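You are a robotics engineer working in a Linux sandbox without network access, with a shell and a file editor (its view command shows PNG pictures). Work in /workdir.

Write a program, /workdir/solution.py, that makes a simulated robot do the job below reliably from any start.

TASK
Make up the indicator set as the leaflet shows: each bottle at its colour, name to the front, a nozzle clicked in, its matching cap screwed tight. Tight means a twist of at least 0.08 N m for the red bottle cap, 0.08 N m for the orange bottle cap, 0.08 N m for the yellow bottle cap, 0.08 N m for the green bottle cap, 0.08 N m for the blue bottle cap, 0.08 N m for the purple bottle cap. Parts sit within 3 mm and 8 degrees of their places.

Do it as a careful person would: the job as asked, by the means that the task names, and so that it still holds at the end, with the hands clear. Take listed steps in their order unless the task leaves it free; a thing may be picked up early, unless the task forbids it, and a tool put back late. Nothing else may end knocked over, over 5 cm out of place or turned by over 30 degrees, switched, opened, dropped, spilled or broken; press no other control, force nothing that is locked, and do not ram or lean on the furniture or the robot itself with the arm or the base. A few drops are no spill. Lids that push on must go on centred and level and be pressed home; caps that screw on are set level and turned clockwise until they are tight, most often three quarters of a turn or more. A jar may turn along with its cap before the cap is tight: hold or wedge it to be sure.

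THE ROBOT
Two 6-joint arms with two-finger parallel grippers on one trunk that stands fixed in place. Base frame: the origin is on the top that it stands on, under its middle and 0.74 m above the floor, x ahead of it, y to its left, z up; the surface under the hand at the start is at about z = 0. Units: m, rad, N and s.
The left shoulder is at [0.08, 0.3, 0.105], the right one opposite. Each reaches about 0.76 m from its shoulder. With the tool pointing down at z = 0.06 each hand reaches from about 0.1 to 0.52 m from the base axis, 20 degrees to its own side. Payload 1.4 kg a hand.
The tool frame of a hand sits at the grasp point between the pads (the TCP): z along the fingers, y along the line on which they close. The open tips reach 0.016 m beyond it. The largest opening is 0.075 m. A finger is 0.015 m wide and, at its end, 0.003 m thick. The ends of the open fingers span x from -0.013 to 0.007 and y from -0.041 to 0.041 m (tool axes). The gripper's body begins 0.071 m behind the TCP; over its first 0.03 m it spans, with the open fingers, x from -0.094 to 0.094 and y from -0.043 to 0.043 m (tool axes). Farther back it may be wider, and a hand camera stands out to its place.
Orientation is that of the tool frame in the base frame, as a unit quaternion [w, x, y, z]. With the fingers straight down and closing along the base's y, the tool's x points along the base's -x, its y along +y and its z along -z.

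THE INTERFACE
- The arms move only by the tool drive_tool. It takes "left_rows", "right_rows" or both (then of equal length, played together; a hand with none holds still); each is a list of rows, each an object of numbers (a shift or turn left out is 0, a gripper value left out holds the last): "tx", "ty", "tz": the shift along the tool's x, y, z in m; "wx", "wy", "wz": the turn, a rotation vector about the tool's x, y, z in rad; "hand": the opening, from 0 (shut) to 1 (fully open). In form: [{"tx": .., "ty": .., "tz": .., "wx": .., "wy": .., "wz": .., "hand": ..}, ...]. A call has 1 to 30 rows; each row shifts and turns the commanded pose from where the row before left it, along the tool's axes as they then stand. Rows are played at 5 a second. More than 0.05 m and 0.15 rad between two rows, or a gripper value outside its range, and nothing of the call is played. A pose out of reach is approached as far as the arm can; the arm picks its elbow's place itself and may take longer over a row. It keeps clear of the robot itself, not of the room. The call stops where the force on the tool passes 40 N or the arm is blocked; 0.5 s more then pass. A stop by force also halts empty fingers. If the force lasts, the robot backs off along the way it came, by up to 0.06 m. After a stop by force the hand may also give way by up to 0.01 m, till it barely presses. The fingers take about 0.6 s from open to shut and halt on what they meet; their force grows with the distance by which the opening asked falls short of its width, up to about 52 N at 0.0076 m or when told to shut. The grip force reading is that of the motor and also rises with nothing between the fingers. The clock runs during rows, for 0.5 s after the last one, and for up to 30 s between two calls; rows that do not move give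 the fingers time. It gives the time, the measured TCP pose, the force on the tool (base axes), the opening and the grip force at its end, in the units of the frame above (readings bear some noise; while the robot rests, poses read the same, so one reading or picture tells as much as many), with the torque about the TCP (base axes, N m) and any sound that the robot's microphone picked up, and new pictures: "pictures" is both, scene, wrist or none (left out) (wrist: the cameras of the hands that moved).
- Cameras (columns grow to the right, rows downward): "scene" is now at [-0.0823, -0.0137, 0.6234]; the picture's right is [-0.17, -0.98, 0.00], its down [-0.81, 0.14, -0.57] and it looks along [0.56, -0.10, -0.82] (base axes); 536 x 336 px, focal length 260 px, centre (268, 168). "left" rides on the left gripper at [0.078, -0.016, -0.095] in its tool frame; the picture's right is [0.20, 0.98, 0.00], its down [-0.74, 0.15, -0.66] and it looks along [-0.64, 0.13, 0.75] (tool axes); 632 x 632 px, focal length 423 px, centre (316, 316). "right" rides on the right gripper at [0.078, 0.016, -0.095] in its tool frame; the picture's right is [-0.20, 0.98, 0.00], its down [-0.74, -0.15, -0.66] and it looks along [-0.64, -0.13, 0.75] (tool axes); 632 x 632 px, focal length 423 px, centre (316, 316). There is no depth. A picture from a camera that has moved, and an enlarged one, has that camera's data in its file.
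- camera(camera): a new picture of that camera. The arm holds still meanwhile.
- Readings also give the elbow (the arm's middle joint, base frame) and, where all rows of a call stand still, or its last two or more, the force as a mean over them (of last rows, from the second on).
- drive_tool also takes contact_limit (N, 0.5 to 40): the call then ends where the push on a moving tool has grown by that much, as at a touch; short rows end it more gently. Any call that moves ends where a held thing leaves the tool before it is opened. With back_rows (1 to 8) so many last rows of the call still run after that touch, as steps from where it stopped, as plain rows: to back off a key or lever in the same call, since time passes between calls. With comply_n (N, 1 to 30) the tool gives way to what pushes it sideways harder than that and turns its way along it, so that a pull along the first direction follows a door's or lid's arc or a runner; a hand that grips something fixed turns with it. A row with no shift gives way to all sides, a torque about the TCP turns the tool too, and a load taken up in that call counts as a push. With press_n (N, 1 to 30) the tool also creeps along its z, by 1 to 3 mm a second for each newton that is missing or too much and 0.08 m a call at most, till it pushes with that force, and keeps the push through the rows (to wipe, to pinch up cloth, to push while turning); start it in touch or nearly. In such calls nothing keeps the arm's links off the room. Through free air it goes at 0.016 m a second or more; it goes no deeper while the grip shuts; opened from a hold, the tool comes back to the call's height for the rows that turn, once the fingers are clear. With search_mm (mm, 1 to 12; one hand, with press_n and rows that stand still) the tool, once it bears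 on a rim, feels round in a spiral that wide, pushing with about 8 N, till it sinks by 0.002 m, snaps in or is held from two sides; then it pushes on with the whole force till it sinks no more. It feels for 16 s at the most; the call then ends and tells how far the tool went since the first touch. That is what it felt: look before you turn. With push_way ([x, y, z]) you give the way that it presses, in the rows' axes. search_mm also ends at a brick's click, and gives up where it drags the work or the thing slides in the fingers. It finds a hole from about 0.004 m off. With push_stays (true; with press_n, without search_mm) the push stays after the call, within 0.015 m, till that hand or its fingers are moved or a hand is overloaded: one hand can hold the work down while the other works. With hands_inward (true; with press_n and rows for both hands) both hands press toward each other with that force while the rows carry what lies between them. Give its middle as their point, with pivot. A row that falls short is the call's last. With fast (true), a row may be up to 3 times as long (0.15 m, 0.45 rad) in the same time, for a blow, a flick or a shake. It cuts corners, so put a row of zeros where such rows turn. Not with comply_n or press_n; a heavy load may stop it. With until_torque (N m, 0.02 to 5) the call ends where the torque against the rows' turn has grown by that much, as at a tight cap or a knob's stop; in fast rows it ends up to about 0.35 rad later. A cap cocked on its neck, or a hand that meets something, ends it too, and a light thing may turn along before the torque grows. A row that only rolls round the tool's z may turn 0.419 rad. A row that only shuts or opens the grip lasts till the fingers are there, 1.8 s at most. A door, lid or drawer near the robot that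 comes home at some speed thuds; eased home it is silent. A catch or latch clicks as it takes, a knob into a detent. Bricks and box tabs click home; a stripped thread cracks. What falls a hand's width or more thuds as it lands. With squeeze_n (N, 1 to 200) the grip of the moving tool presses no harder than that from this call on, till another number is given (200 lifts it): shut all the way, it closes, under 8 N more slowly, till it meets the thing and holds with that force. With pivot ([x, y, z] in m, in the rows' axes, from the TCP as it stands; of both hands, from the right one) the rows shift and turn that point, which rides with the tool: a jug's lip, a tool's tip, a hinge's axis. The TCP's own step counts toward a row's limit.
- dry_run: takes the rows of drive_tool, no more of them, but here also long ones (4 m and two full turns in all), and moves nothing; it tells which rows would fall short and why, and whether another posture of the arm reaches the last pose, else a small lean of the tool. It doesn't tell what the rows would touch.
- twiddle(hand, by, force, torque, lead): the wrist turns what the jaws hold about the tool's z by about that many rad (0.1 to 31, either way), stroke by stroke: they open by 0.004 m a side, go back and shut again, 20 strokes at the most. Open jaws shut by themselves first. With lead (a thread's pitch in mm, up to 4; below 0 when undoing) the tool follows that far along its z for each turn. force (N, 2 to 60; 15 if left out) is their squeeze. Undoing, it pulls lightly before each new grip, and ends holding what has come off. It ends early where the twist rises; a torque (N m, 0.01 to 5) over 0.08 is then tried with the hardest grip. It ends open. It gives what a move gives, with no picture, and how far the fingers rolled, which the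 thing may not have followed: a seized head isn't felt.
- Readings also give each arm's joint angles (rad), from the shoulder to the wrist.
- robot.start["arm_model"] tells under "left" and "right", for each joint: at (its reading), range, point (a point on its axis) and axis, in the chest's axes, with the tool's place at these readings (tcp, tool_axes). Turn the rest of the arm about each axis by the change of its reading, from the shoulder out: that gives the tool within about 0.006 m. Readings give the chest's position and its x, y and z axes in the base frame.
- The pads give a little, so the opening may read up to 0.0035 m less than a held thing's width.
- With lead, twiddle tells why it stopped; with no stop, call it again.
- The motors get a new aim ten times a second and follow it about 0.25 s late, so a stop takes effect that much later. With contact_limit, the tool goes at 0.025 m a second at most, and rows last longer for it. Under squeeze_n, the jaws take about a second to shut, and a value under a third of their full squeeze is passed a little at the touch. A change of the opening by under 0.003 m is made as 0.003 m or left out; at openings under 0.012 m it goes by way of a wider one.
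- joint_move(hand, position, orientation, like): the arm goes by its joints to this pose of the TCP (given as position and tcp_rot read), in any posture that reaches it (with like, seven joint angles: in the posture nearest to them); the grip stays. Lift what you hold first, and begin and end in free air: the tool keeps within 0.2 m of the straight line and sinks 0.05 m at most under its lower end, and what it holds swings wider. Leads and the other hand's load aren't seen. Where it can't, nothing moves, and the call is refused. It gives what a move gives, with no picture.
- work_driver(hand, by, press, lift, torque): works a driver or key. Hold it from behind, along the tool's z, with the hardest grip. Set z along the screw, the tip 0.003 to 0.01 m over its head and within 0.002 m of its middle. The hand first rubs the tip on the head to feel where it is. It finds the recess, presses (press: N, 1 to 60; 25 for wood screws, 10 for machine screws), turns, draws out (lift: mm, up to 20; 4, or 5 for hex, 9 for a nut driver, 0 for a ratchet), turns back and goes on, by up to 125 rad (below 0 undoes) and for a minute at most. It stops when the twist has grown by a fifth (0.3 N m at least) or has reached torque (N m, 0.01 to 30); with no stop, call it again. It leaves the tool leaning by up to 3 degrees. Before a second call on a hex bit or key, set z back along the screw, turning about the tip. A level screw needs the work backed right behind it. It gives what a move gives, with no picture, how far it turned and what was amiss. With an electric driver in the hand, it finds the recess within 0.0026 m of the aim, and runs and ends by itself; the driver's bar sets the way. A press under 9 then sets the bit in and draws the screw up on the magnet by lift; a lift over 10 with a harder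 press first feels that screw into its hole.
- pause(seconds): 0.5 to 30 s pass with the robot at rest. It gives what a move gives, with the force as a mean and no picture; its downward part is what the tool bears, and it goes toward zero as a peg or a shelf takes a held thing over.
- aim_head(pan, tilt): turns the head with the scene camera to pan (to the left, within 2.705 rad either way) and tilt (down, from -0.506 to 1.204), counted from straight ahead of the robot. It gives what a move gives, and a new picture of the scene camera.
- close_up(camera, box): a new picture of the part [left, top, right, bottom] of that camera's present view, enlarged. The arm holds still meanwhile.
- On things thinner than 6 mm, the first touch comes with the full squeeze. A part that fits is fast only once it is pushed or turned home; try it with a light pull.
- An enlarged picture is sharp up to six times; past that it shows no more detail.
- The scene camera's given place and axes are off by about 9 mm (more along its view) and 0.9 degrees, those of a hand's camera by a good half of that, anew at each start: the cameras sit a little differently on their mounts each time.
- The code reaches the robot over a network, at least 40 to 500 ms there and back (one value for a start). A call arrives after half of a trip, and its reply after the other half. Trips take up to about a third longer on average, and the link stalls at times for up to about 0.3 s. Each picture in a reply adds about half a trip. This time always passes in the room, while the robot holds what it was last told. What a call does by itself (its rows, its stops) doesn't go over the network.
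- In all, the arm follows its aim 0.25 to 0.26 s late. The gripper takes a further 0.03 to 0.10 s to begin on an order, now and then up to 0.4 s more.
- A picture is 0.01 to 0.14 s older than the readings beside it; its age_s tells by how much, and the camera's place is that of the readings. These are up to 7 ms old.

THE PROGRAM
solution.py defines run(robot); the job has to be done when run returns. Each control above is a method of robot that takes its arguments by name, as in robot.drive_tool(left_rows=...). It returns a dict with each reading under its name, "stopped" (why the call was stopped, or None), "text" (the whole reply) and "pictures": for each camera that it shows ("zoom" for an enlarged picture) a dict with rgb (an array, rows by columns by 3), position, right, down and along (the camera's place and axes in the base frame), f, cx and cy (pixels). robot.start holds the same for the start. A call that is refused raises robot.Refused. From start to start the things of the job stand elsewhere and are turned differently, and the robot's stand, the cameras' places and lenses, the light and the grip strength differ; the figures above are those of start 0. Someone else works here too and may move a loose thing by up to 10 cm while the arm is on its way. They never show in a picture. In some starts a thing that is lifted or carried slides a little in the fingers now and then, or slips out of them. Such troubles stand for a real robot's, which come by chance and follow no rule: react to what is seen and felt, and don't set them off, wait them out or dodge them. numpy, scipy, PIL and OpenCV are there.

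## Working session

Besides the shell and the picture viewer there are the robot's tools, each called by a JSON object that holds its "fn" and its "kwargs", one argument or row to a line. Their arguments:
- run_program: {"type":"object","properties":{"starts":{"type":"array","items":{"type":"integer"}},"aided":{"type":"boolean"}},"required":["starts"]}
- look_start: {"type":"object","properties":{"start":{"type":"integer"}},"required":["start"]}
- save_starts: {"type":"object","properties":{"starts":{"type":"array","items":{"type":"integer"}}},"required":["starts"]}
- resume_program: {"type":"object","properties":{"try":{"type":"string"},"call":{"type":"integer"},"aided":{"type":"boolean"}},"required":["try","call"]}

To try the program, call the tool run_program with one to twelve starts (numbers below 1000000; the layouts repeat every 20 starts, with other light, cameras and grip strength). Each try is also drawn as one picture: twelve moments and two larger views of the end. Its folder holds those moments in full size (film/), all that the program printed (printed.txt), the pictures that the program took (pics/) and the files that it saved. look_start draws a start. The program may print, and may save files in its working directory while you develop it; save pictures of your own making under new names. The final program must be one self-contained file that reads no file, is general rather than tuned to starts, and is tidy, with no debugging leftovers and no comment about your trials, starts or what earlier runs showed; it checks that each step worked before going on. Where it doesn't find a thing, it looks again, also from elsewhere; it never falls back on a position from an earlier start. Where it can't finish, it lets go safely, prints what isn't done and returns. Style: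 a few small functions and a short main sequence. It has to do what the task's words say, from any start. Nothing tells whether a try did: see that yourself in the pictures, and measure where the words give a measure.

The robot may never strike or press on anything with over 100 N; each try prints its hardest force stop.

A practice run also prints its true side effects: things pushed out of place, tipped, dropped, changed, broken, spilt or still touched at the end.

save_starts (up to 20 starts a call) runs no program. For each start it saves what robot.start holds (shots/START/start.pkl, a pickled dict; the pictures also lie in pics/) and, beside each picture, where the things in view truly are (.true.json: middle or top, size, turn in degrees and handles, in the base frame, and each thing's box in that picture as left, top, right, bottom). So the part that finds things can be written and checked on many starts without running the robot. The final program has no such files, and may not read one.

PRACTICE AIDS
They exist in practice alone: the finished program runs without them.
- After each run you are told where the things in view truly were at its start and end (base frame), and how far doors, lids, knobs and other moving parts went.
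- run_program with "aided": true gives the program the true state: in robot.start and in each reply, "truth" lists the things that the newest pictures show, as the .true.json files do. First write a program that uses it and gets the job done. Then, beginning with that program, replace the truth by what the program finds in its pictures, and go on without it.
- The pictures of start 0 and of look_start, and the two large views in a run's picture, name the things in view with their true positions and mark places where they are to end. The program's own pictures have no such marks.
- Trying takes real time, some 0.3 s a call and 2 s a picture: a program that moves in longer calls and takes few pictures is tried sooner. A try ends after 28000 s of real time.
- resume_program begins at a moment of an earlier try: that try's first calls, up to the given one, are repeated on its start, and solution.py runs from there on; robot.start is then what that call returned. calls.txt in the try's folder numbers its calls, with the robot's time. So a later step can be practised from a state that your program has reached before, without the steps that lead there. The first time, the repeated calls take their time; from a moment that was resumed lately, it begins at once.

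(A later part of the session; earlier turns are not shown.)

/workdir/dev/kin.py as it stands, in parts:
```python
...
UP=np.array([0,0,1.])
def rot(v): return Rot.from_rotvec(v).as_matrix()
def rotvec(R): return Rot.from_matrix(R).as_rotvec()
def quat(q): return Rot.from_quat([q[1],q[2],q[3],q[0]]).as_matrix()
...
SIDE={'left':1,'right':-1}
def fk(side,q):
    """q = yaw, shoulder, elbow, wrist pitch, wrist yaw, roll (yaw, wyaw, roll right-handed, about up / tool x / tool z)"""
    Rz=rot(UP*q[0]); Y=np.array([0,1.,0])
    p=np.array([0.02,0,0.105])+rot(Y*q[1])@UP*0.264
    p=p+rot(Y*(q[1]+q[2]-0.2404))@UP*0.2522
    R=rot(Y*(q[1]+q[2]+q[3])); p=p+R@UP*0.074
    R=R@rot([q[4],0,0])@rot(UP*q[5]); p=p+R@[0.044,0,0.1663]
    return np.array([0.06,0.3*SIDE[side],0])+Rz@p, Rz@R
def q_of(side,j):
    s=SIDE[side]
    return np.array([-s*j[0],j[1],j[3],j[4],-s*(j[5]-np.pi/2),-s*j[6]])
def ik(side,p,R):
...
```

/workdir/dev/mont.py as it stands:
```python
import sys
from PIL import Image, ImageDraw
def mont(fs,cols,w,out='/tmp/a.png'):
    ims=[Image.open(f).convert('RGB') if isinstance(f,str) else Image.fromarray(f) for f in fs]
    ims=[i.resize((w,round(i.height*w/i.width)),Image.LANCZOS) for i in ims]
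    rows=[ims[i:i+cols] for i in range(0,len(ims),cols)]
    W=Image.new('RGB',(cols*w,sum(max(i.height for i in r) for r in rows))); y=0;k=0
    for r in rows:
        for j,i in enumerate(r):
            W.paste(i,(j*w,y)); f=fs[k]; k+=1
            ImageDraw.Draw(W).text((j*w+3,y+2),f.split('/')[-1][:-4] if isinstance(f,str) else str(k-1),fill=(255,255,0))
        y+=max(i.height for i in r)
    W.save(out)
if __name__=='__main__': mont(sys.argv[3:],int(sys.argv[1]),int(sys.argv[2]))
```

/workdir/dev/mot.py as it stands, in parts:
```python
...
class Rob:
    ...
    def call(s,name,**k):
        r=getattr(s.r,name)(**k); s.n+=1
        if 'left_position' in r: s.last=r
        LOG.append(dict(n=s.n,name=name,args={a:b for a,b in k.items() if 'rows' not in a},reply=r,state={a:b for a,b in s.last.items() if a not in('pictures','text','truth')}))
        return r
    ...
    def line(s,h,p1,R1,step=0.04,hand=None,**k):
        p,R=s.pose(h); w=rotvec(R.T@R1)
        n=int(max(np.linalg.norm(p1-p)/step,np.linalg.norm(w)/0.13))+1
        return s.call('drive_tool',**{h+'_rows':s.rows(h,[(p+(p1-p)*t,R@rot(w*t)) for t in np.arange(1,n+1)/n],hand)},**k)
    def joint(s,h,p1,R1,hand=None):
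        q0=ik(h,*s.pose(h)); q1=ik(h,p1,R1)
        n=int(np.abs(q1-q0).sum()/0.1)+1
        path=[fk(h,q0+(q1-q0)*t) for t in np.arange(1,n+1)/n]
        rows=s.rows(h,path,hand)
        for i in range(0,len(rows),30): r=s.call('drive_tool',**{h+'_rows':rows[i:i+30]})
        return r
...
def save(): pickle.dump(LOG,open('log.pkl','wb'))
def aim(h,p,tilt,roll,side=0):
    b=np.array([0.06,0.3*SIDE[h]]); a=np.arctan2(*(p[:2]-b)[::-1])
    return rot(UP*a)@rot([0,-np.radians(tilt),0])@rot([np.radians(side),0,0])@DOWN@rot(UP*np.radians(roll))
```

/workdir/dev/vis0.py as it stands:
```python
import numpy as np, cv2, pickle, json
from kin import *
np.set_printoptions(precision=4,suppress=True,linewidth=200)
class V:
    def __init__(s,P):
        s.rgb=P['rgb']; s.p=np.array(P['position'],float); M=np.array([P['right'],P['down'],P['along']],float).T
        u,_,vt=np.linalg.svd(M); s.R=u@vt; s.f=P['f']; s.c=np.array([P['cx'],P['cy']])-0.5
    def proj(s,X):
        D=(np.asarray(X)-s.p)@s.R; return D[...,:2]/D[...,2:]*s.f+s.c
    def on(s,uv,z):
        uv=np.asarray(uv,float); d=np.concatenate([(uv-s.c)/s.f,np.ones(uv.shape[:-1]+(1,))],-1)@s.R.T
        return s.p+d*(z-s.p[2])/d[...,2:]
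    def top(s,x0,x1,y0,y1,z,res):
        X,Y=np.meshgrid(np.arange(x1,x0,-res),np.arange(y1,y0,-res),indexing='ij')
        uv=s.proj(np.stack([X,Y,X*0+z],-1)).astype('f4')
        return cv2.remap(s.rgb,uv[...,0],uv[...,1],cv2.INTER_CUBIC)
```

View /tmp/a.png

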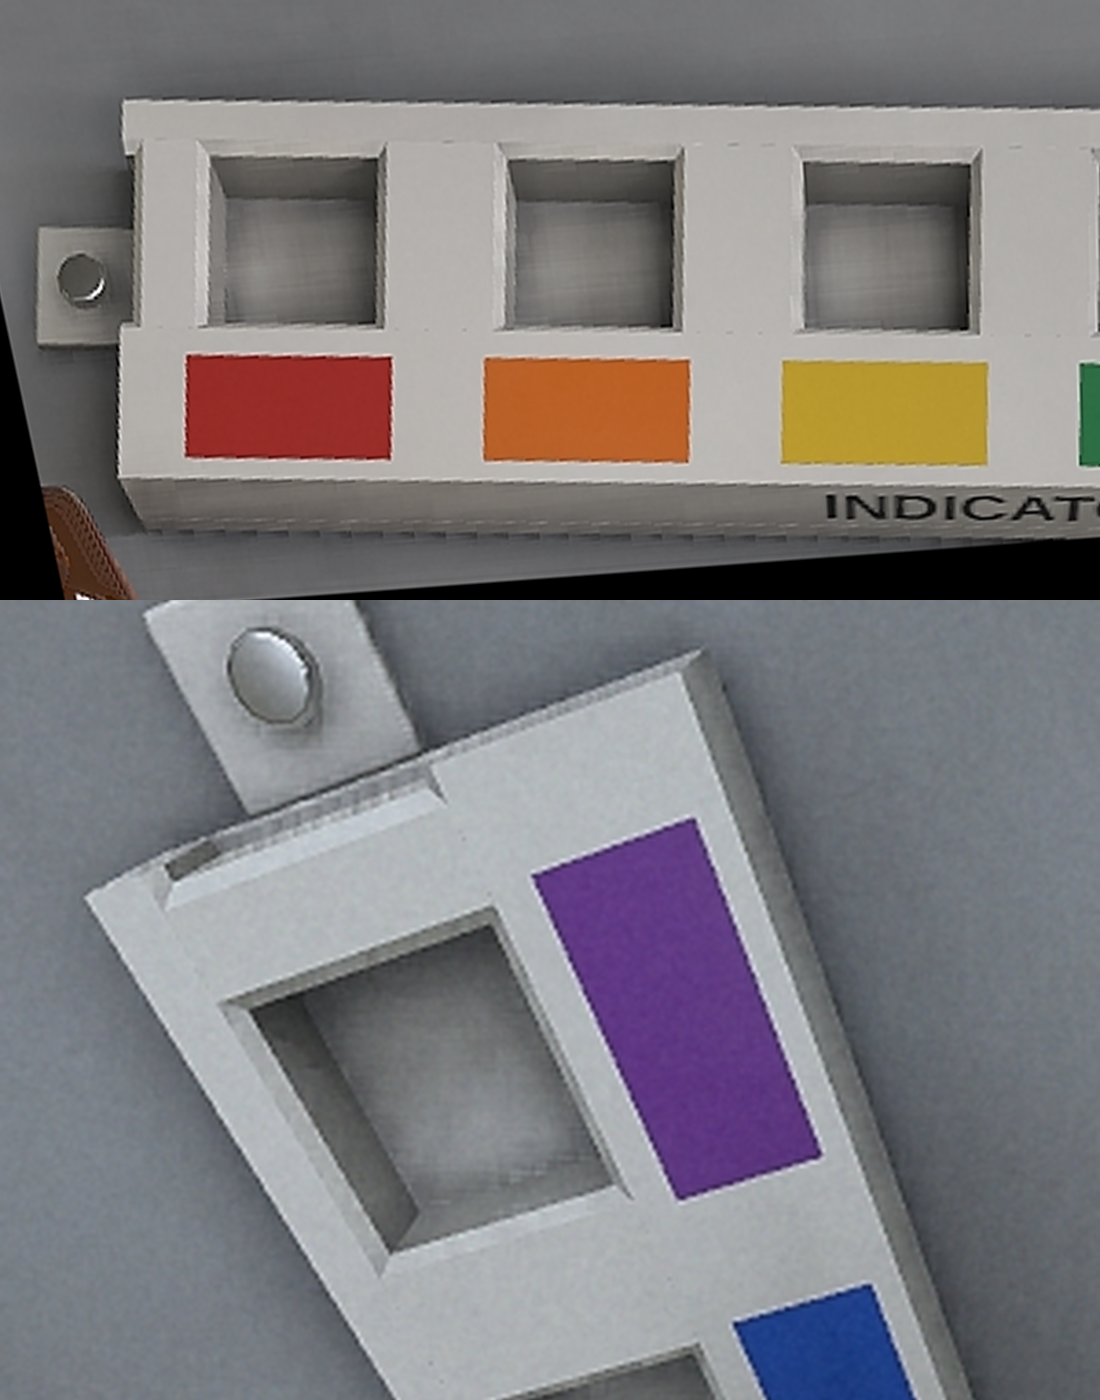

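```bash
cd /workdir/dev && cat > rackfit0.py <<'E'
from vis0 import *
from scipy.optimize import least_squares
HUE=[358,22,48,143,220,277]
def masks(rgb):
    f=cv2.GaussianBlur(rgb.astype('f4')/255,(0,0),0.8); hsv=cv2.cvtColor(f,cv2.COLOR_RGB2HSV)
    return [((abs((hsv[...,0]-h+180)%360-180)<w)&(hsv[...,1]>0.4)&(hsv[...,2]>0.2)) for h,w in zip(HUE,[11,12,12,35,22,28])]
def edges(D):
    E=[]
    def rect(cx,cy,hx,hy,kind):
        c=np.array([[cx-hx,cy-hy],[cx+hx,cy-hy],[cx+hx,cy+hy],[cx-hx,cy+hy]])
        for i in range(4):
            a,b=c[i],c[(i+1)%4]; n=int(np.linalg.norm(b-a)/0.002+.3) if kind<6 else [20,100][i%2]
            n=[8,16][i%2] if kind<6 else [0,100][i%2]
            for t in np.linspace(0.1,0.9,n): E.append([*(a+(b-a)*t),0,*(b-a)/np.linalg.norm(b-a),0,kind])
    for k in range(6): rect(0,(2.5-k)*0.058,D[0],D[1],k)
    rect((D[2]+D[3])/2,0,(D[3]-D[2])/2,0.178,6)
    return np.array(E)
D0=np.array([0.01,0.02,-0.014,0.060])
def search(v,E,M,L):
    uv=v.proj(E[:,:3]); t=v.proj(E[:,:3]+E[:,3:6]*1e-3)-uv; t/=np.linalg.norm(t,axis=1,keepdims=True); n=np.c_[-t[:,1],t[:,0]]
    s=np.arange(-L-2,L+2.1,0.5); P=(uv[:,None]+n[:,None]*s[None,:,None]).astype('f4')
    f=v.rgb.astype('f4'); prof=sum(cv2.remap(f,(P[...,0]+k*t[:,:1]).astype('f4'),(P[...,1]+k*t[:,1:]).astype('f4'),cv2.INTER_CUBIC) for k in(-1,0,1))/3
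    g=np.linalg.norm(prof[:,2:]-prof[:,:-2],axis=2); g=np.pad(g,((0,0),(1,1)))
    gate=np.ones_like(g)
    for k in range(6):
        i=E[:,6]==k; m=cv2.remap(M[k].astype('f4'),P[i][...,0],P[i][...,1],cv2.INTER_LINEAR)
        gate[i]=np.roll(m,4,1)*(1-np.roll(m,-4,1))*(np.roll(prof[i].min(2),-5,1)>90)
    i=E[:,6]==6; b=prof[i].min(2); gate[i]=(np.roll(b,3,1)>np.roll(b,-3,1))*(np.roll(b,-4,1)>45)*(np.roll(b,4,1)>110)
    sc=g*gate; sc[:,:4]=0; sc[:,-4:]=0; j=sc.argmax(1).clip(1,len(s)-2); r=np.arange(len(j))
    a,b,c=g[r,j-1],g[r,j],g[r,j+1]; o=s[j]+0.5*np.clip((a-c)/(2*(a-2*b+c)-1e-6),-1,1)
    ok=(sc[r,j]>8)&(P.min((1,2))>2)&(P.max(1)<np.array(v.rgb.shape[1::-1])-3).all(1)&(((E[:,:3]-v.p)@v.R)[:,2]>0.02)
    return uv+n*o[:,None],n,ok
def moved(v,p,R,x): v.p=p+x[:3]; v.R=rot(x[3:6])@R
def fit(v,D=D0):
    M=masks(v.rgb); p,R=v.p.copy(),v.R.copy(); C=np.array([[0,(2.5-k)*0.058,0] for k in range(6)])
    cand=[]
    for k in range(6):
        n,l,st,ce=cv2.connectedComponentsWithStats(M[k].astype('u1'))
        for i in range(1,n):
            if st[i,4]>100 and np.linalg.norm(v.on(ce[i],0)-C[k])<0.04: cand.append((k,ce[i]))
    ks=[k for k,_ in cand]; U=np.array([c for _,c in cand])
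    def r0(x): moved(v,p,R,x); return np.r_[(v.proj(C[ks])-U).ravel()/2,x[:3]/0.005,x[3:]/0.05]
    x=least_squares(r0,np.zeros(6),loss='cauchy',x_scale=0.01).x; E=edges(D)
    for L in [14,8,5,3,2]:
        moved(v,p,R,x); U,n,ok=search(v,E,M,L)
        if L>8: ok&=E[:,6]<6
        def r1(x): moved(v,p,R,x); return np.r_[((v.proj(E[ok,:3])-U[ok])*n[ok]).sum(1)/(L/6),x[:3]/0.01,x[3:]/0.1]
        x=least_squares(r1,x,loss='cauchy',x_scale=0.01).x
    e=r1(x)[:-6]*L/6
    return U,n,ok,e
if __name__=='__main__':
    import sys
    L=pickle.load(open(sys.argv[1]+'/log.pkl','rb')); O=np.array(eval(sys.argv[2])); out=[]
    for e in L:
        if e['name']!='camera': continue
        h=e['args']['camera']; v=V(e['reply']['pictures'][h]); p0,R0=v.p.copy(),v.R.copy(); v.p=v.p-O
        U,n,ok,err=fit(v)
        print(e['n'],h,ok.sum(),'rms %.2f'%(1.48*np.median(abs(err))),((v.p+O-p0)*1000).round(1),np.degrees(rotvec(v.R@R0.T)).round(1),np.degrees(q_of(h,e['state'][h+'_joint angles'])).round())
        out.append(dict(h=h,U=U,n=n,ok=ok,p=v.p,R=v.R,p0=p0,R0=R0,f=v.f,c=v.c,state=e['state']))
    pickle.dump(out,open(sys.argv[1]+'/fits.pkl','wb'))
E
python3 rackfit0.py ../runs/005_start5 "[0.238,-0.016,0.021]"
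```

```text
6 right 366 rms 0.07 [ -6.   -1.6 -12. ] [-0.2 -0.1 -4.3] [ 65. -20. 126.  57.  24. -80.]
10 right 363 rms 0.12 [-5.1  4.6 -4.5] [-3.   1.8 -4.1] [ 43.  11.  89.  70. -15. -46.]
14 right 256 rms 0.06 [  0.2 -14.1 -18.5] [-3.1  1.  -4. ] [ 38.  26.  72.  86. -15.  88.]
18 right 466 rms 0.10 [-8.9  4.2 -4.7] [-2.8  1.8 -4.2] [ 37.  -1. 105.  67. -15. -68.]
23 right 279 rms 0.07 [  7.7  -5.7 -18.9] [-1.8  3.6 -3.9] [ 42.  -9. 122.  33. -26.  86.]
27 right 470 rms 0.08 [-2.8  2.1 -7.5] [-2.5 -0.3 -4.4] [ 55.  -3. 107.  75.  -1. -34.]
30 right 339 rms 0.08 [ 4.3  0.4 -7.4] [-1.2 -0.5 -4.4] [69. 12. 89. 73. 16. -1.]
33 right 434 rms 0.07 [ 2.8  0.6 -9.4] [-2.5 -0.4 -4.2] [59. 13. 89. 78.  1.  1.]
37 right 249 rms 0.06 [ -5.3   1.7 -10.2] [-0.5  0.3 -4.4] [ 65.   9.  94.  58.  20. -63.]
40 right 370 rms 0.06 [-17.1  -2.   -7.5] [-3.1  1.  -4.3] [  47.    5.   98.   66.  -15. -107.]
43 right 265 rms 0.14 [  5.4  -2.7 -10.8] [-2.6  1.8 -3.8] [ 23.   1. 105.  78. -14.   9.]
46 right 417 rms 0.13 [-7.2  3.7 -4.7] [-3.4  0.9 -4.3] [ 41.  17.  82.  81. -15. -56.]
50 right 392 rms 0.09 [ 3.4  1.1 -7.2] [-2.6  2.2 -4. ] [ 30. -12. 110.  75. -17.  -7.]
54 right 488 rms 0.10 [-2.8  0.9 -8.9] [-0.2 -0.4 -4.3] [ 69. -25. 130.  60.  25. -50.]
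58 right 351 rms 0.07 [-11.6   1.7  -7.8] [-2.6 -0.9 -4.2] [ 58.  27.  71.  81.   0. -65.]
63 right 315 rms 0.08 [  6.5  -5.5 -17.8] [-1.4  3.9 -3.6] [ 31. -22. 133.  38. -30.  78.]
68 right 359 rms 0.07 [-2.2  3.1 -5.5] [-3.5  1.1 -4.4] [ 54.   9.  92.  70. -16. -23.]
72 right 483 rms 0.09 [-6.8  2.  -8.8] [-0.3  1.6 -4.2] [ 65. -47. 137.  52.  13. -69.]
76 right 350 rms 0.07 [-10.4  -4.7 -13. ] [-1.1 -0.9 -4.4] [ 73.  19.  80.  75.  17. -89.]
79 right 348 rms 0.06 [-10.9   3.2  -7.2] [-2.2  0.  -4.3] [ 54.  20.  72.  78.   2. -67.]
84 right 480 rms 0.05 [-10.    3.5 -10.1] [-0.4  3.5 -4. ] [ 33. -42. 139.  43. -15. -97.]
88 right 367 rms 0.06 [ 0.4  2.2 -6.6] [-2.1  0.7 -4.6] [ 54.   5.  91.  73.   1. -20.]
93 left 334 rms 0.13 [-7.6 -3.6  6.4] [-1.5  0.9 -0.4] [-51.   5. 101.  74.   0. -84.]
96 left 321 rms 0.07 [-7.8 -2.2  2. ] [-1.6  2.1 -0.5] [-53.  17.  84.  79.  -0.   8.]
99 left 270 rms 0.16 [-7.5 -1.5 -0.5] [-0.5  2.6 -0.9] [-65.   8.  90.  73.  -1.  42.]
102 left 285 rms 0.10 [-7.9 -2.9 -0.8] [-1.7  1.8 -0.8] [-46.   5.  98.  77.  15.  62.]
106 left 219 rms 0.12 [-4.2 -1.5 -0. ] [-0.5  3.2 -1. ] [-64.  22.  69.  79.  -0.  39.]
109 left 309 rms 0.10 [-8.5 -3.5  3.2] [-1.8  2.  -0.7] [-46.  12.  92.  76.  -0.   7.]
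112 left 319 rms 0.09 [-5.2 -2.  -0.2] [-1.2  2.9 -0.4] [-58.  20.  75.  84.  -0.  36.]
115 left 313 rms 0.13 [-9.2 -2.3 -1.7] [-1.   1.8 -1.9] [-43.  -8. 103.  61.  -4.  63.]
119 left 319 rms 0.08 [-9.1 -1.4 -0.7] [-0.1  0.6 -1.9] [-45. -35. 138.  38.  15.  95.]
123 left 426 rms 0.09 [-7.9 -2.7  4.2] [-2.   1.6 -0.5] [-50.  15.  86.  78.   0. -22.]
126 left 331 rms 0.12 [-6.4 -0.1  3.6] [-1.8  1.3 -0.6] [-53.  21.  83.  70.  16. -19.]
129 left 289 rms 0.07 [-7.2 -2.2  1.9] [-1.7  2.2 -0.6] [-53.  30.  69.  81.   0.   5.]
133 left 401 rms 0.11 [-8.8 -3.2  4.7] [-1.9  1.4 -0.7] [-49.  14.  90.  77.  -0. -27.]
137 left 320 rms 0.17 [-8.  -1.1 -2.7] [-0.1  2.  -1.6] [-60.  -6. 108.  54.  -4.  76.]
140 left 169 rms 0.11 [-6.2 -3.6 -4.3] [ 0.8  2.  -2.2] [-59.  -8. 125.  23.  -6. 102.]
143 left 192 rms 0.09 [-5.9 -1.6 -3.4] [ 1.3  1.9 -1.9] [-77.   5. 116.  24. -24.  69.]
147 left 307 rms 0.16 [-7.8 -3.  -3.7] [-0.   2.9 -0.8] [-62.   1. 108.  66. -17.  85.]
150 left 338 rms 0.06 [-10.9  -2.7   0.9] [-1.5  0.6 -0.9] [-41.   7.  94.  80.  15.  94.]
153 left 441 rms 0.10 [-9.6 -3.3  0.8] [-0.7  2.9 -0.2] [-68.   7.  98.  78. -14.  19.]
157 left 336 rms 0.09 [-7.7 -3.1 -1.4] [ 0.8  2.  -1.9] [-67. -43. 134.  51. -13.  88.]
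161 left 318 rms 0.10 [-8.5 -2.4 -0.8] [ 0.4  1.8 -2.3] [-61. -35. 131.  45.  -9.  68.]
165 left 312 rms 0.13 [-5.6 -2.3 -3.7] [-0.   3.3 -0.2] [-73.  28.  72.  82. -15.  55.]
```

```bash
cd /workdir/dev && cat > cal0.py <<'E'
from vis0 import *
from scipy.optimize import least_squares
import sys
F=pickle.load(open(sys.argv[1]+'/fits.pkl','rb'))
def frames(side,q):
    Rz=rot(UP*q[0]); Y=np.array([0,1.,0]); b=np.array([0.06,0.3*SIDE[side],0])
    P=[b]; A=[UP]; p=np.array([0.02,0,0.105]); P.append(b+Rz@p); A.append(Rz@Y)
    p=p+rot(Y*q[1])@UP*0.264; P.append(b+Rz@p); A.append(Rz@Y)
    p=p+rot(Y*(q[1]+q[2]-0.2404))@UP*0.2522; P.append(b+Rz@p); A.append(Rz@Y)
    R=rot(Y*(q[1]+q[2]+q[3])); p=p+R@UP*0.074; P.append(b+Rz@p); A.append(Rz@R[:,0])
    R=R@rot([q[4],0,0]); P.append(b+Rz@p); A.append(Rz@R[:,2])
    return np.array(P),np.array(A),Rz@R
def grav(side,q):
    P,A,R=frames(side,q)
    ms=[(1,1.47,(P[1]+P[2])/2),(2,0.98,(P[2]+P[3])/2),(3,0.47,(P[3]+P[4])/2),(4,0.4,P[4]+R[:,2]*0.02),(5,0.6,P[4]+R[:,2]*0.08)]
    return np.array([sum(np.cross(c-P[j],[0,0,-9.81*m])@A[j] for k,m,c in ms if k>=j) for j in range(6)])
for f in F:
    h=f['h']; f['tp']=np.array(f['state'][h+'_position']); f['tR']=quat(f['state'][h+'_tcp_rot'])
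    f['mp']=f['tR'].T@(f['p0']-f['tp']); f['mR']=f['tR'].T@f['R0']
for h in SIDE:
    G=[f for f in F if f['h']==h]; mp=np.mean([f['mp'] for f in G],0); mR=Rot.from_matrix([f['mR'] for f in G]).mean().as_matrix()
    print(h,mp,mR.T.ravel(),np.std([f['mp'] for f in G],0))
    for f in G:
        tR=f['R0']@mR.T; f['q']=ik(h,f['p0']-tR@mp,tR); f['g']=grav(h,f['q']); f['mp'],f['mR']=mp,mR
def model(f,x,use):
    o=4+(f['h']=='left')*24; y=x[o:o+24]
    p,R=fk(f['h'],f['q']+y[:6]+use[0]*y[12:18]*f['g']*0.01+use[1]*y[18:24]*np.tanh(f['g']/0.05))
    return p+R@(f['mp']+y[6:9]),R@rot(y[9:12])@f['mR']
def res(x,use,pr=True):
    out=[]
    for f in F:
        p,R=model(f,x,use); Rr=rot(UP*x[3]); pt=Rr@f['p']+x[:3]; Rt=Rr@f['R']
        a=Rt[:,2]*0.13
        out.append(np.r_[(p+R@Rt.T@a-pt-a)*1000,np.degrees(rotvec(R@Rt.T))*3])
    if not pr: return np.array(out)
    return np.r_[np.ravel(out),x[4:]/0.3]
for use in [(0,0),(1,0),(0,1),(1,1)]:
    x0=np.zeros(52); x0[:3]=[0.238,-0.016,0.021]
    x=least_squares(res,x0,args=(use,),x_scale=0.01).x; r=res(x,use,False); r[:,3:]/=3
    print(use,'rack',x[:4],'rms',np.sqrt((r**2).mean(0)))
    for o in (4,28): print('   off',np.degrees(x[o:o+6]).round(2),'mount',(x[o+6:o+9]*1000).round(1),np.degrees(x[o+9:o+12]).round(2),'flex',x[o+12:o+18].round(2),'lash',np.degrees(x[o+18:o+24]).round(2))
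print(r.round(1)[:22])
E
python3 cal0.py ../runs/005_start5; python3 -c "
from vis0 import *
for i in range(0,20,4):
    s=pickle.load(open(f'../shots/{i}/start.pkl','rb'))
    for h in SIDE:
        v=V(s['pictures'][h]); R=quat(s[h+'_tcp_rot']); print(i,h,R.T@(v.p-s[h+'_position']),(R.T@v.R).T.ravel().round(2),v.f)
"
```

```text
left [ 0.0778 -0.0162 -0.0958] [ 0.2011  0.9796 -0.0001 -0.7384  0.1515 -0.6571 -0.6437  0.1322  0.7538] [0.0002 0.0003 0.0002]
right [ 0.078   0.0166 -0.0952] [-0.2046  0.9788 -0.0001 -0.7386 -0.1544 -0.6562 -0.6424 -0.1342  0.7545] [0.0004 0.0006 0.0002]
(0, 0) rack [ 0.243  -0.0138  0.0237 -0.0154] rms [0.6931 0.6315 0.6811 0.1329 0.3461 0.1594]
   off [-0.5  -0.1   0.38  1.61  1.52  2.3 ] mount [-11.4  -4.    8.3] [-0.07  0.22  2.32] flex [-0.  0.  0.  0.  0. -0.] lash [-0.  0. -0.  0.  0. -0.]
   off [0.17 0.22 0.02 0.2  2.13 0.84] mount [ 0.7 -0.2 -5.3] [ 0.61 -0.5   0.84] flex [0. 0. 0. 0. 0. 0.] lash [0. 0. 0. 0. 0. 0.]
(1, 0) rack [ 0.2424 -0.0134  0.0229 -0.0144] rms [0.65   0.5675 0.5802 0.118  0.3266 0.1578]
   off [-0.39 -0.44 -0.2   1.56  1.53  2.32] mount [-11.6  -4.    9.1] [-0.09  0.26  2.34] flex [0.   0.07 0.22 0.3  0.12 0.  ] lash [-0.  0. -0.  0. -0.  0.]
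   off [ 0.1  -0.42 -0.43  0.2   2.1   0.78] mount [ 0.6 -0.2 -4.2] [ 0.64 -0.49  0.78] flex [0.   0.12 0.22 0.29 0.23 0.  ] lash [0. 0. 0. 0. 0. 0.]
(0, 1) rack [ 0.2433 -0.0136  0.0219 -0.0146] rms [0.6523 0.6331 0.6481 0.1172 0.2828 0.152 ]
   off [-0.54 -0.11  0.22  1.38  1.45  2.27] mount [-11.6  -4.2   9.7] [0.01 0.26 2.28] flex [ 0.  0. -0. -0.  0.  0.] lash [-0.    0.02  0.22  0.26  0.08 -0.  ]
   off [ 0.27 -0.02  0.08  0.05  2.14  0.87] mount [ 0.6 -0.3 -3.9] [ 0.58 -0.44  0.87] flex [-0. -0. -0.  0. -0. -0.] lash [-0.    0.17  0.08  0.18  0.25  0.  ]
(1, 1) rack [ 0.2425 -0.0132  0.0213 -0.0137] rms [0.6155 0.5402 0.5324 0.1172 0.2611 0.1507]
   off [-0.39 -0.43  0.02  1.34  1.46  2.31] mount [-11.8  -4.1  10.3] [-0.02  0.3   2.33] flex [-0.    0.08  0.18  0.17  0.   -0.  ] lash [-0.   -0.04  0.02  0.23  0.12  0.  ]
   off [ 0.16 -0.63 -0.2   0.1   2.09  0.79] mount [ 0.5 -0.3 -2.7] [ 0.64 -0.42  0.79] flex [ 0.    0.15  0.25  0.32 -0.01 -0.  ] lash [-0.   -0.02 -0.2   0.15  0.31  0.  ]
[[-0.6  0.4  0.2  0.  -0.3  0.2]
 [-0.3 -0.4 -0.1 -0.  -0.1 -0.2]
 [ 0.3 -0.2 -0.4  0.2  0.1  0. ]
 [-0.3 -0.5 -0.3 -0.1  0.  -0.1]
 [-0.5  0.6  0.2  0.   0.2  0. ]
 [-0.4  0.2  0.1  0.  -0.   0.2]
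 [ 0.1  0.3  0.6  0.1  0.1  0.2]
 [ 0.4 -0.4  0.3  0.1  0.2 -0.1]
 [-0.4  0.2  0.8  0.  -0.1  0.1]
 [ 0.2 -0.7 -0.4  0.1  0.3 -0.1]
 [ 0.1 -0.4 -0.5 -0.2  0.  -0.1]
 [-0.5  0.9 -0.4  0.   0.1  0.3]
 [ 0.  -0.4 -0.2 -0.1  0.1 -0.1]
 [ 0.1  0.4  0.2  0.1 -0.   0.2]
 [ 0.9 -0.4  0.1  0.1  0.4 -0. ]
 [ 0.7 -0.4 -0.2  0.   0.1 -0.2]
 [-1.   0.6  0.2  0.1  0.1  0.2]
 [ 0.7  0.5 -0.   0.1  0.  -0. ]
 [-0.8  0.2  1.   0.1 -0.   0.2]
 [ 1.2 -1.  -0.8  0.   0.4 -0.1]
 [ 0.  -0.  -0.5 -0.1 -0.3 -0.3]
 [-0.1  0.2  0.1 -0.   0.   0.1]]
0 left [ 0.0777 -0.0165 -0.0958] [ 0.2   0.98  0.   -0.74  0.15 -0.66 -0.64  0.13  0.75] 422.9
0 right [ 0.0771  0.0158 -0.0948] [-0.2   0.98 -0.   -0.74 -0.15 -0.66 -0.64 -0.13  0.75] 422.9
4 left [ 0.0781 -0.0164 -0.0963] [ 0.2   0.98 -0.   -0.74  0.15 -0.66 -0.64  0.13  0.75] 422.9
4 right [ 0.0758  0.0148 -0.0925] [-0.2   0.98 -0.   -0.74 -0.15 -0.66 -0.64 -0.13  0.76] 422.9
8 left [ 0.0779 -0.0159 -0.0954] [ 0.2   0.98 -0.   -0.74  0.15 -0.66 -0.64  0.13  0.75] 422.9
8 right [ 0.0786  0.0169 -0.0947] [-0.21  0.98  0.   -0.74 -0.15 -0.66 -0.64 -0.14  0.75] 422.9
12 left [ 0.0783 -0.0164 -0.0957] [ 0.2   0.98 -0.   -0.74  0.15 -0.66 -0.64  0.13  0.75] 422.9
12 right [ 0.0786  0.0156 -0.0947] [-0.2   0.98  0.   -0.74 -0.15 -0.66 -0.64 -0.14  0.76] 422.9
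16 left [ 0.0779 -0.016  -0.0954] [ 0.2   0.98 -0.   -0.74  0.15 -0.66 -0.64  0.13  0.75] 422.9
16 right [ 0.0776  0.0169 -0.0949] [-0.2   0.98  0.   -0.74 -0.15 -0.66 -0.64 -0.13  0.75] 422.9
```

```bash
cd /workdir/dev && cat > ba0.py <<'E'
from rackfit0 import *
F=pickle.load(open('../runs/005_start5/fits.pkl','rb'))
from scipy.sparse import lil_matrix
def res(x,hs=None):
    E=edges(x[:4]); out=[]
    for i,f in enumerate(F):
        y=x[10+6*i:16+6*i]; D=(E[f['ok'],:3]-f['p']-y[:3])@(rot(y[3:])@f['R']); l=int(f['h']=='left')
        n=D[:,:2]/D[:,2:]; n=n*(1+x[6+l]*(n**2).sum(1,keepdims=True))
        uv=n*f['f']*(1+x[4+l])+f['c']; out.append(((uv-f['U'][f['ok']])*f['n'][f['ok']]).sum(1)-x[8+l]*(E[f['ok'],6]<6))
    return np.concatenate(out)
x0=np.r_[D0,np.zeros(6+6*len(F))]; S=lil_matrix((len(res(x0)),len(x0))); k=0
for i,f in enumerate(F): n=f['ok'].sum(); S[k:k+n,:10]=1; S[k:k+n,10+6*i:16+6*i]=1; k+=n
from scipy.optimize._numdiff import approx_derivative
x=x0
for it in range(8):
    r=res(x); J=approx_derivative(res,x,sparsity=S,abs_step=1e-6).toarray(); w=1/(1+(r/0.2)**2)
    x=x-np.linalg.solve(J.T@(J*w[:,None]),J.T@(r*w))
print(x[:4]*1000,x[4:10],1.48*np.median(abs(res(x))))
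for i,f in enumerate(F): y=x[10+6*i:16+6*i]; f['p']=f['p']+y[:3]; f['R']=rot(y[3:])@f['R']
import os; os.makedirs('/tmp/ba',exist_ok=True); pickle.dump(F,open('/tmp/ba/fits.pkl','wb'))
E
python3 ba0.py; python3 cal0.py /tmp/ba | sed -n 3,14p
cat > exp3.py <<'E'
def run(robot):
    R=Rob(robot)
    def zoom(cam,X,half):
        P=R.call('camera',camera=cam)['pictures'][cam]; d=np.array(X)-P['position']; z=d@P['along']
        u=d@P['right']/z*P['f']+P['cx']; v=d@P['down']/z*P['f']+P['cy']
        u=np.clip(u,half,632-half); v=np.clip(v,half,632-half)
        R.call('close_up',camera=cam,box=[int(u-half),int(v-half),int(u+half),int(v+half)])
    # fingers over plain table
    for h in ['left','right']:
        p=np.array([0.3,0.3*SIDE[h],0.14]); R.joint(h,p,aim(h,p,0,0))
        p=np.array([0.16,0.1*SIDE[h],0.12]); R.joint(h,p,aim(h,p,0,-20*SIDE[h]))
        for w in [1,0.7,0.43,0.2,0]:
            R.call('drive_tool',**{h+'_rows':[{'hand':w}]*4}); R.call('camera',camera=h)
        R.call('drive_tool',**{h+'_rows':[{'hand':1}]*2})
        p=np.array([0.3,0.28*SIDE[h],0.14]); R.joint(h,p,aim(h,p,0,0))
    # side views of parts
    for h,X,L in [('right',[0.353,-0.251,0.013],[(0.30,-0.27,0.07,0,0),(0.33,-0.30,0.07,0,-80),(0.33,-0.21,0.07,0,80)]),
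                  ('right',[0.41,-0.168,0.007],[(0.39,-0.19,0.05,0,0),(0.39,-0.19,0.05,0,90)]),
                  ('right',[0.40,-0.37,0.02],[(0.35,-0.35,0.07,10,0)]),
                  ('right',[0.418,-0.084,0.025],[(0.35,-0.2,0.12,10,0),(0.39,-0.11,0.06,10,0)]),
                  ('left',[0.376,0.157,0.04],[(0.33,0.19,0.12,0,0),(0.315,0.16,0.10,10,-30)]),
                  ('left',[0.194,0.173,0.04],[(0.2,0.2,0.11,0,0),(0.2,0.2,0.11,0,90),(0.2,0.2,0.11,0,-90)])]:
        for x,y,z,t,r in L:
            p=np.array([x,y,z]); Rt=aim(h,p,t,r); R.joint(h,p,Rt); R.line(h,p,Rt); zoom(h,X,110 if h=='right' else 170)
    save()
E
cat kin.py mot.py exp3.py > ../solution.py
```

```text
[  9.9955  20.0112 -14.0794  60.0764] [-0.0014  0.0011  0.0001 -0.001  -0.0312  0.0583] 0.0727382690474899
(0, 0) rack [ 0.2435 -0.0143  0.0241 -0.0161] rms [0.5913 0.663  0.6857 0.1532 0.3255 0.1718]
   off [-0.63  0.05  0.21  1.73  1.5   2.26] mount [-11.1  -4.1   8.2] [-0.07  0.16  2.28] flex [-0. -0.  0. -0. -0.  0.] lash [ 0.  0. -0.  0.  0. -0.]
   off [ 0.11  0.26 -0.13  0.25  2.    0.85] mount [ 0.8 -0.6 -5.2] [ 0.54 -0.54  0.85] flex [0. 0. 0. 0. 0. 0.] lash [0. 0. 0. 0. 0. 0.]
(1, 0) rack [ 0.243  -0.0144  0.0233 -0.0163] rms [0.5806 0.6017 0.5997 0.1282 0.3015 0.1706]
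   off [-0.59 -0.42 -0.2   1.63  1.51  2.28] mount [-11.4  -4.1   8.8] [-0.1   0.19  2.3 ] flex [-0.    0.09  0.21  0.29  0.09 -0.  ] lash [ 0. -0. -0.  0.  0.  0.]
   off [ 0.02 -0.15 -0.97  0.28  1.99  0.81] mount [ 0.7 -0.5 -4. ] [ 0.54 -0.51  0.81] flex [-0.    0.09  0.3   0.29  0.19  0.  ] lash [0. 0. 0. 0. 0. 0.]
(0, 1) rack [ 0.2439 -0.0141  0.0224 -0.0155] rms [0.4911 0.6583 0.6559 0.1306 0.2827 0.1641]
   off [-0.67  0.02  0.14  1.5   1.44  2.23] mount [-11.3  -4.3   9.5] [-0.    0.18  2.25] flex [ 0.  0. -0. -0.  0.  0.] lash [-0.    0.03  0.14  0.25  0.06  0.  ]
   off [ 0.2   0.1  -0.01  0.11  2.01  0.87] mount [ 0.7 -0.7 -3.8] [ 0.5  -0.48  0.88] flex [ 0.  0.  0.  0. -0. -0.] lash [-0.    0.1  -0.01  0.2   0.22  0.  ]
(1, 1) rack [ 0.2431 -0.0142  0.0218 -0.0156] rms [0.5015 0.5778 0.5474 0.1114 0.2609 0.1635]
   off [-0.59 -0.41  0.02  1.42  1.45  2.26] mount [-11.5  -4.3   9.8] [-0.03  0.22  2.28] flex [-0.    0.1   0.16  0.14 -0.01 -0.  ] lash [-0.   -0.05  0.02  0.24  0.11 -0.  ]
   off [ 0.07 -0.33 -0.47  0.19  1.98  0.82] mount [ 0.6 -0.6 -2.6] [ 0.53 -0.45  0.82] flex [ 0.    0.11  0.33  0.31 -0.02  0.  ] lash [ 0.   -0.04 -0.47  0.14  0.28  0.  ]
```

{"fn": "run_program", "kwargs": {
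  "starts": [5],
  "aided": true
}}

```text
start 5: the program ran to its end; ended at 131 s after 81 calls; force stops 0; side effects: none; picture: runs/006_start5/film.png
truly, at the start (base frame, m): red dropper bottle middle [0.453, 0.331, 0.038], turned -72.0 degrees; orange dropper bottle middle [0.194, 0.173, 0.038], turned -63.0 degrees; yellow dropper bottle middle [0.303, 0.449, 0.038], turned -76.0 degrees; green dropper bottle middle [0.216, 0.347, 0.038], turned -49.0 degrees; blue dropper bottle middle [0.376, 0.157, 0.038], turned -85.0 degrees; purple dropper bottle middle [0.418, 0.236, 0.038], turned -66.0 degrees; red bottle cap middle [0.27, -0.391, 0.02], turned -61.0 degrees; orange bottle cap middle [0.496, -0.278, 0.013], turned -120.0 degrees; yellow bottle cap middle [0.205, -0.29, 0.02], turned -110.0 degrees; green bottle cap middle [0.4, -0.37, 0.02], turned -82.0 degrees; blue bottle cap middle [0.252, -0.332, 0.02], turned -69.0 degrees; dropper nozzle middle [0.41, -0.168, 0.007], turned -123.0 degrees; purple bottle cap middle [0.353, -0.251, 0.013], turned 97.0 degrees; nozzle block middle [0.417, -0.017, 0.008], turned -89.0 degrees; leaflet middle [0.584, 0.053, 0.133], turned -99.0 degrees; blue test lead middle [0.25, -0.684, 0.003]
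truly, at the end (base frame, m): red dropper bottle middle [0.453, 0.331, 0.038], turned -72.0 degrees; orange dropper bottle middle [0.194, 0.173, 0.038], turned -63.0 degrees; yellow dropper bottle middle [0.303, 0.449, 0.038], turned -76.0 degrees; green dropper bottle middle [0.216, 0.347, 0.038], turned -49.0 degrees; blue dropper bottle middle [0.376, 0.157, 0.038], turned -85.0 degrees; purple dropper bottle middle [0.418, 0.236, 0.038], turned -66.0 degrees; orange bottle cap middle [0.496, -0.278, 0.013], turned -120.0 degrees; dropper nozzle middle [0.417, 0.006, 0.024], turned -89.0 degrees; yellow bottle cap middle [0.205, -0.29, 0.02], turned -110.0 degrees; dropper nozzle middle [0.417, -0.039, 0.024], turned -89.0 degrees; green bottle cap middle [0.4, -0.37, 0.02], turned -82.0 degrees; dropper nozzle middle [0.418, -0.084, 0.024], turned -89.0 degrees; blue bottle cap middle [0.252, -0.332, 0.02], turned -69.0 degrees; dropper nozzle middle [0.41, -0.168, 0.007], turned -123.0 degrees; purple bottle cap middle [0.353, -0.251, 0.013], turned 97.0 degrees; nozzle block middle [0.417, -0.017, 0.008], turned -89.0 degrees
```

```bash
cd /workdir; d=$(ls -d runs/* | tail -1); python3 dev/mont.py 4 370 $(ls $d/pics/*zoom.png) $(ls $d/pics/*left.png | sed -n '2p;4p;6p')
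```

```text
(no output)
```

View /tmp/a.png

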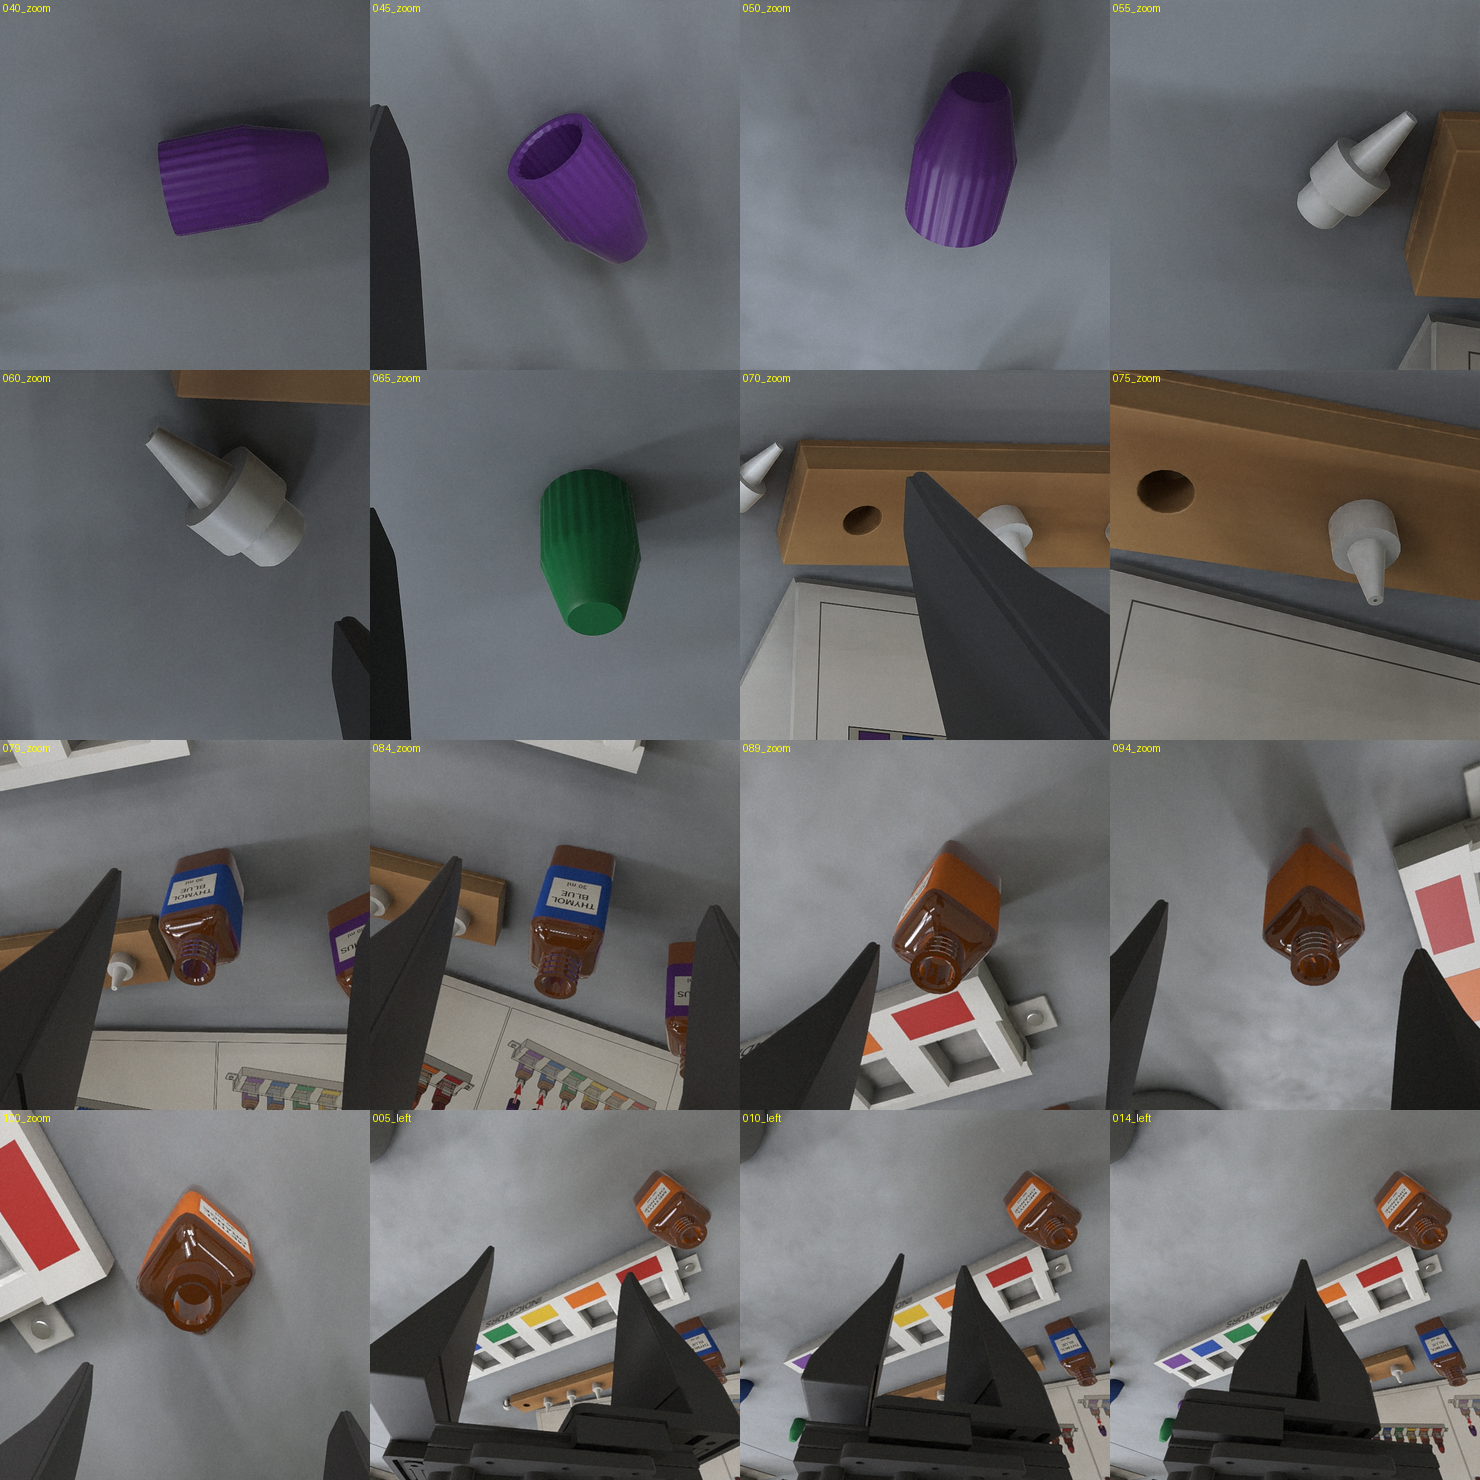

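```bash
cd /workdir/dev && cat > fing0.py <<'E'
from vis0 import *
from PIL import Image
L=pickle.load(open('../runs/006_start5/log.pkl','rb'))
MP={'left':np.array([0.078,-0.016,-0.0955]),'right':np.array([0.078,0.016,-0.0955])}
def MR(h):
    s=SIDE[h]; a=np.array([-0.643,s*0.133,0.7542]); r=np.array([s*0.2027,0.9792,0]); a/=np.linalg.norm(a); r-=a*(a@r); r/=np.linalg.norm(r)
    return np.c_[r,np.cross(a,r),a]
ims=[]
for h,d in (('left',[0.7,-0.5,-4]),('right',[-11.3,-4.2,9])):
  e=[e for e in L if e['name']=='camera' and e['args']['camera']==h][0]
  v=V(e['reply']['pictures'][h]); v.p=MP[h]+np.array(d)/1000; v.R=MR(h); print(e['state'][h+'_gripper_width'])
  for y in (0.0375,-0.0375):
    Z,X=np.meshgrid(np.arange(-0.08,0.03,0.0002),np.arange(-0.06,0.02,0.0002),indexing='ij')
    uv=v.proj(np.stack([X,X*0+y,Z],-1)).astype('f4'); im=cv2.remap(v.rgb,uv[...,0],uv[...,1],cv2.INTER_CUBIC)
    im=(255*(im/255.)**0.5).astype('u1'); im[::50,::3]=[255,0,0]; im[::3,::50]=[255,0,0]; im[400,:]=[0,255,0]; im[:,300]=[0,255,0]
    ims.append(im)
a=np.hstack(ims)
b=[]
for h in SIDE:
  e=[e for e in L if e['name']=='camera' and e['args']['camera']==h][0]
  b.append(cv2.resize((255*(e['reply']['pictures'][h]['rgb']/255.)**0.5).astype('u1'),(800,800)))
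Image.fromarray(np.vstack([a,np.hstack(b)[200:]])).save('/tmp/a.png')
E
python3 fing0.py
```

```text
0.075
0.075
```

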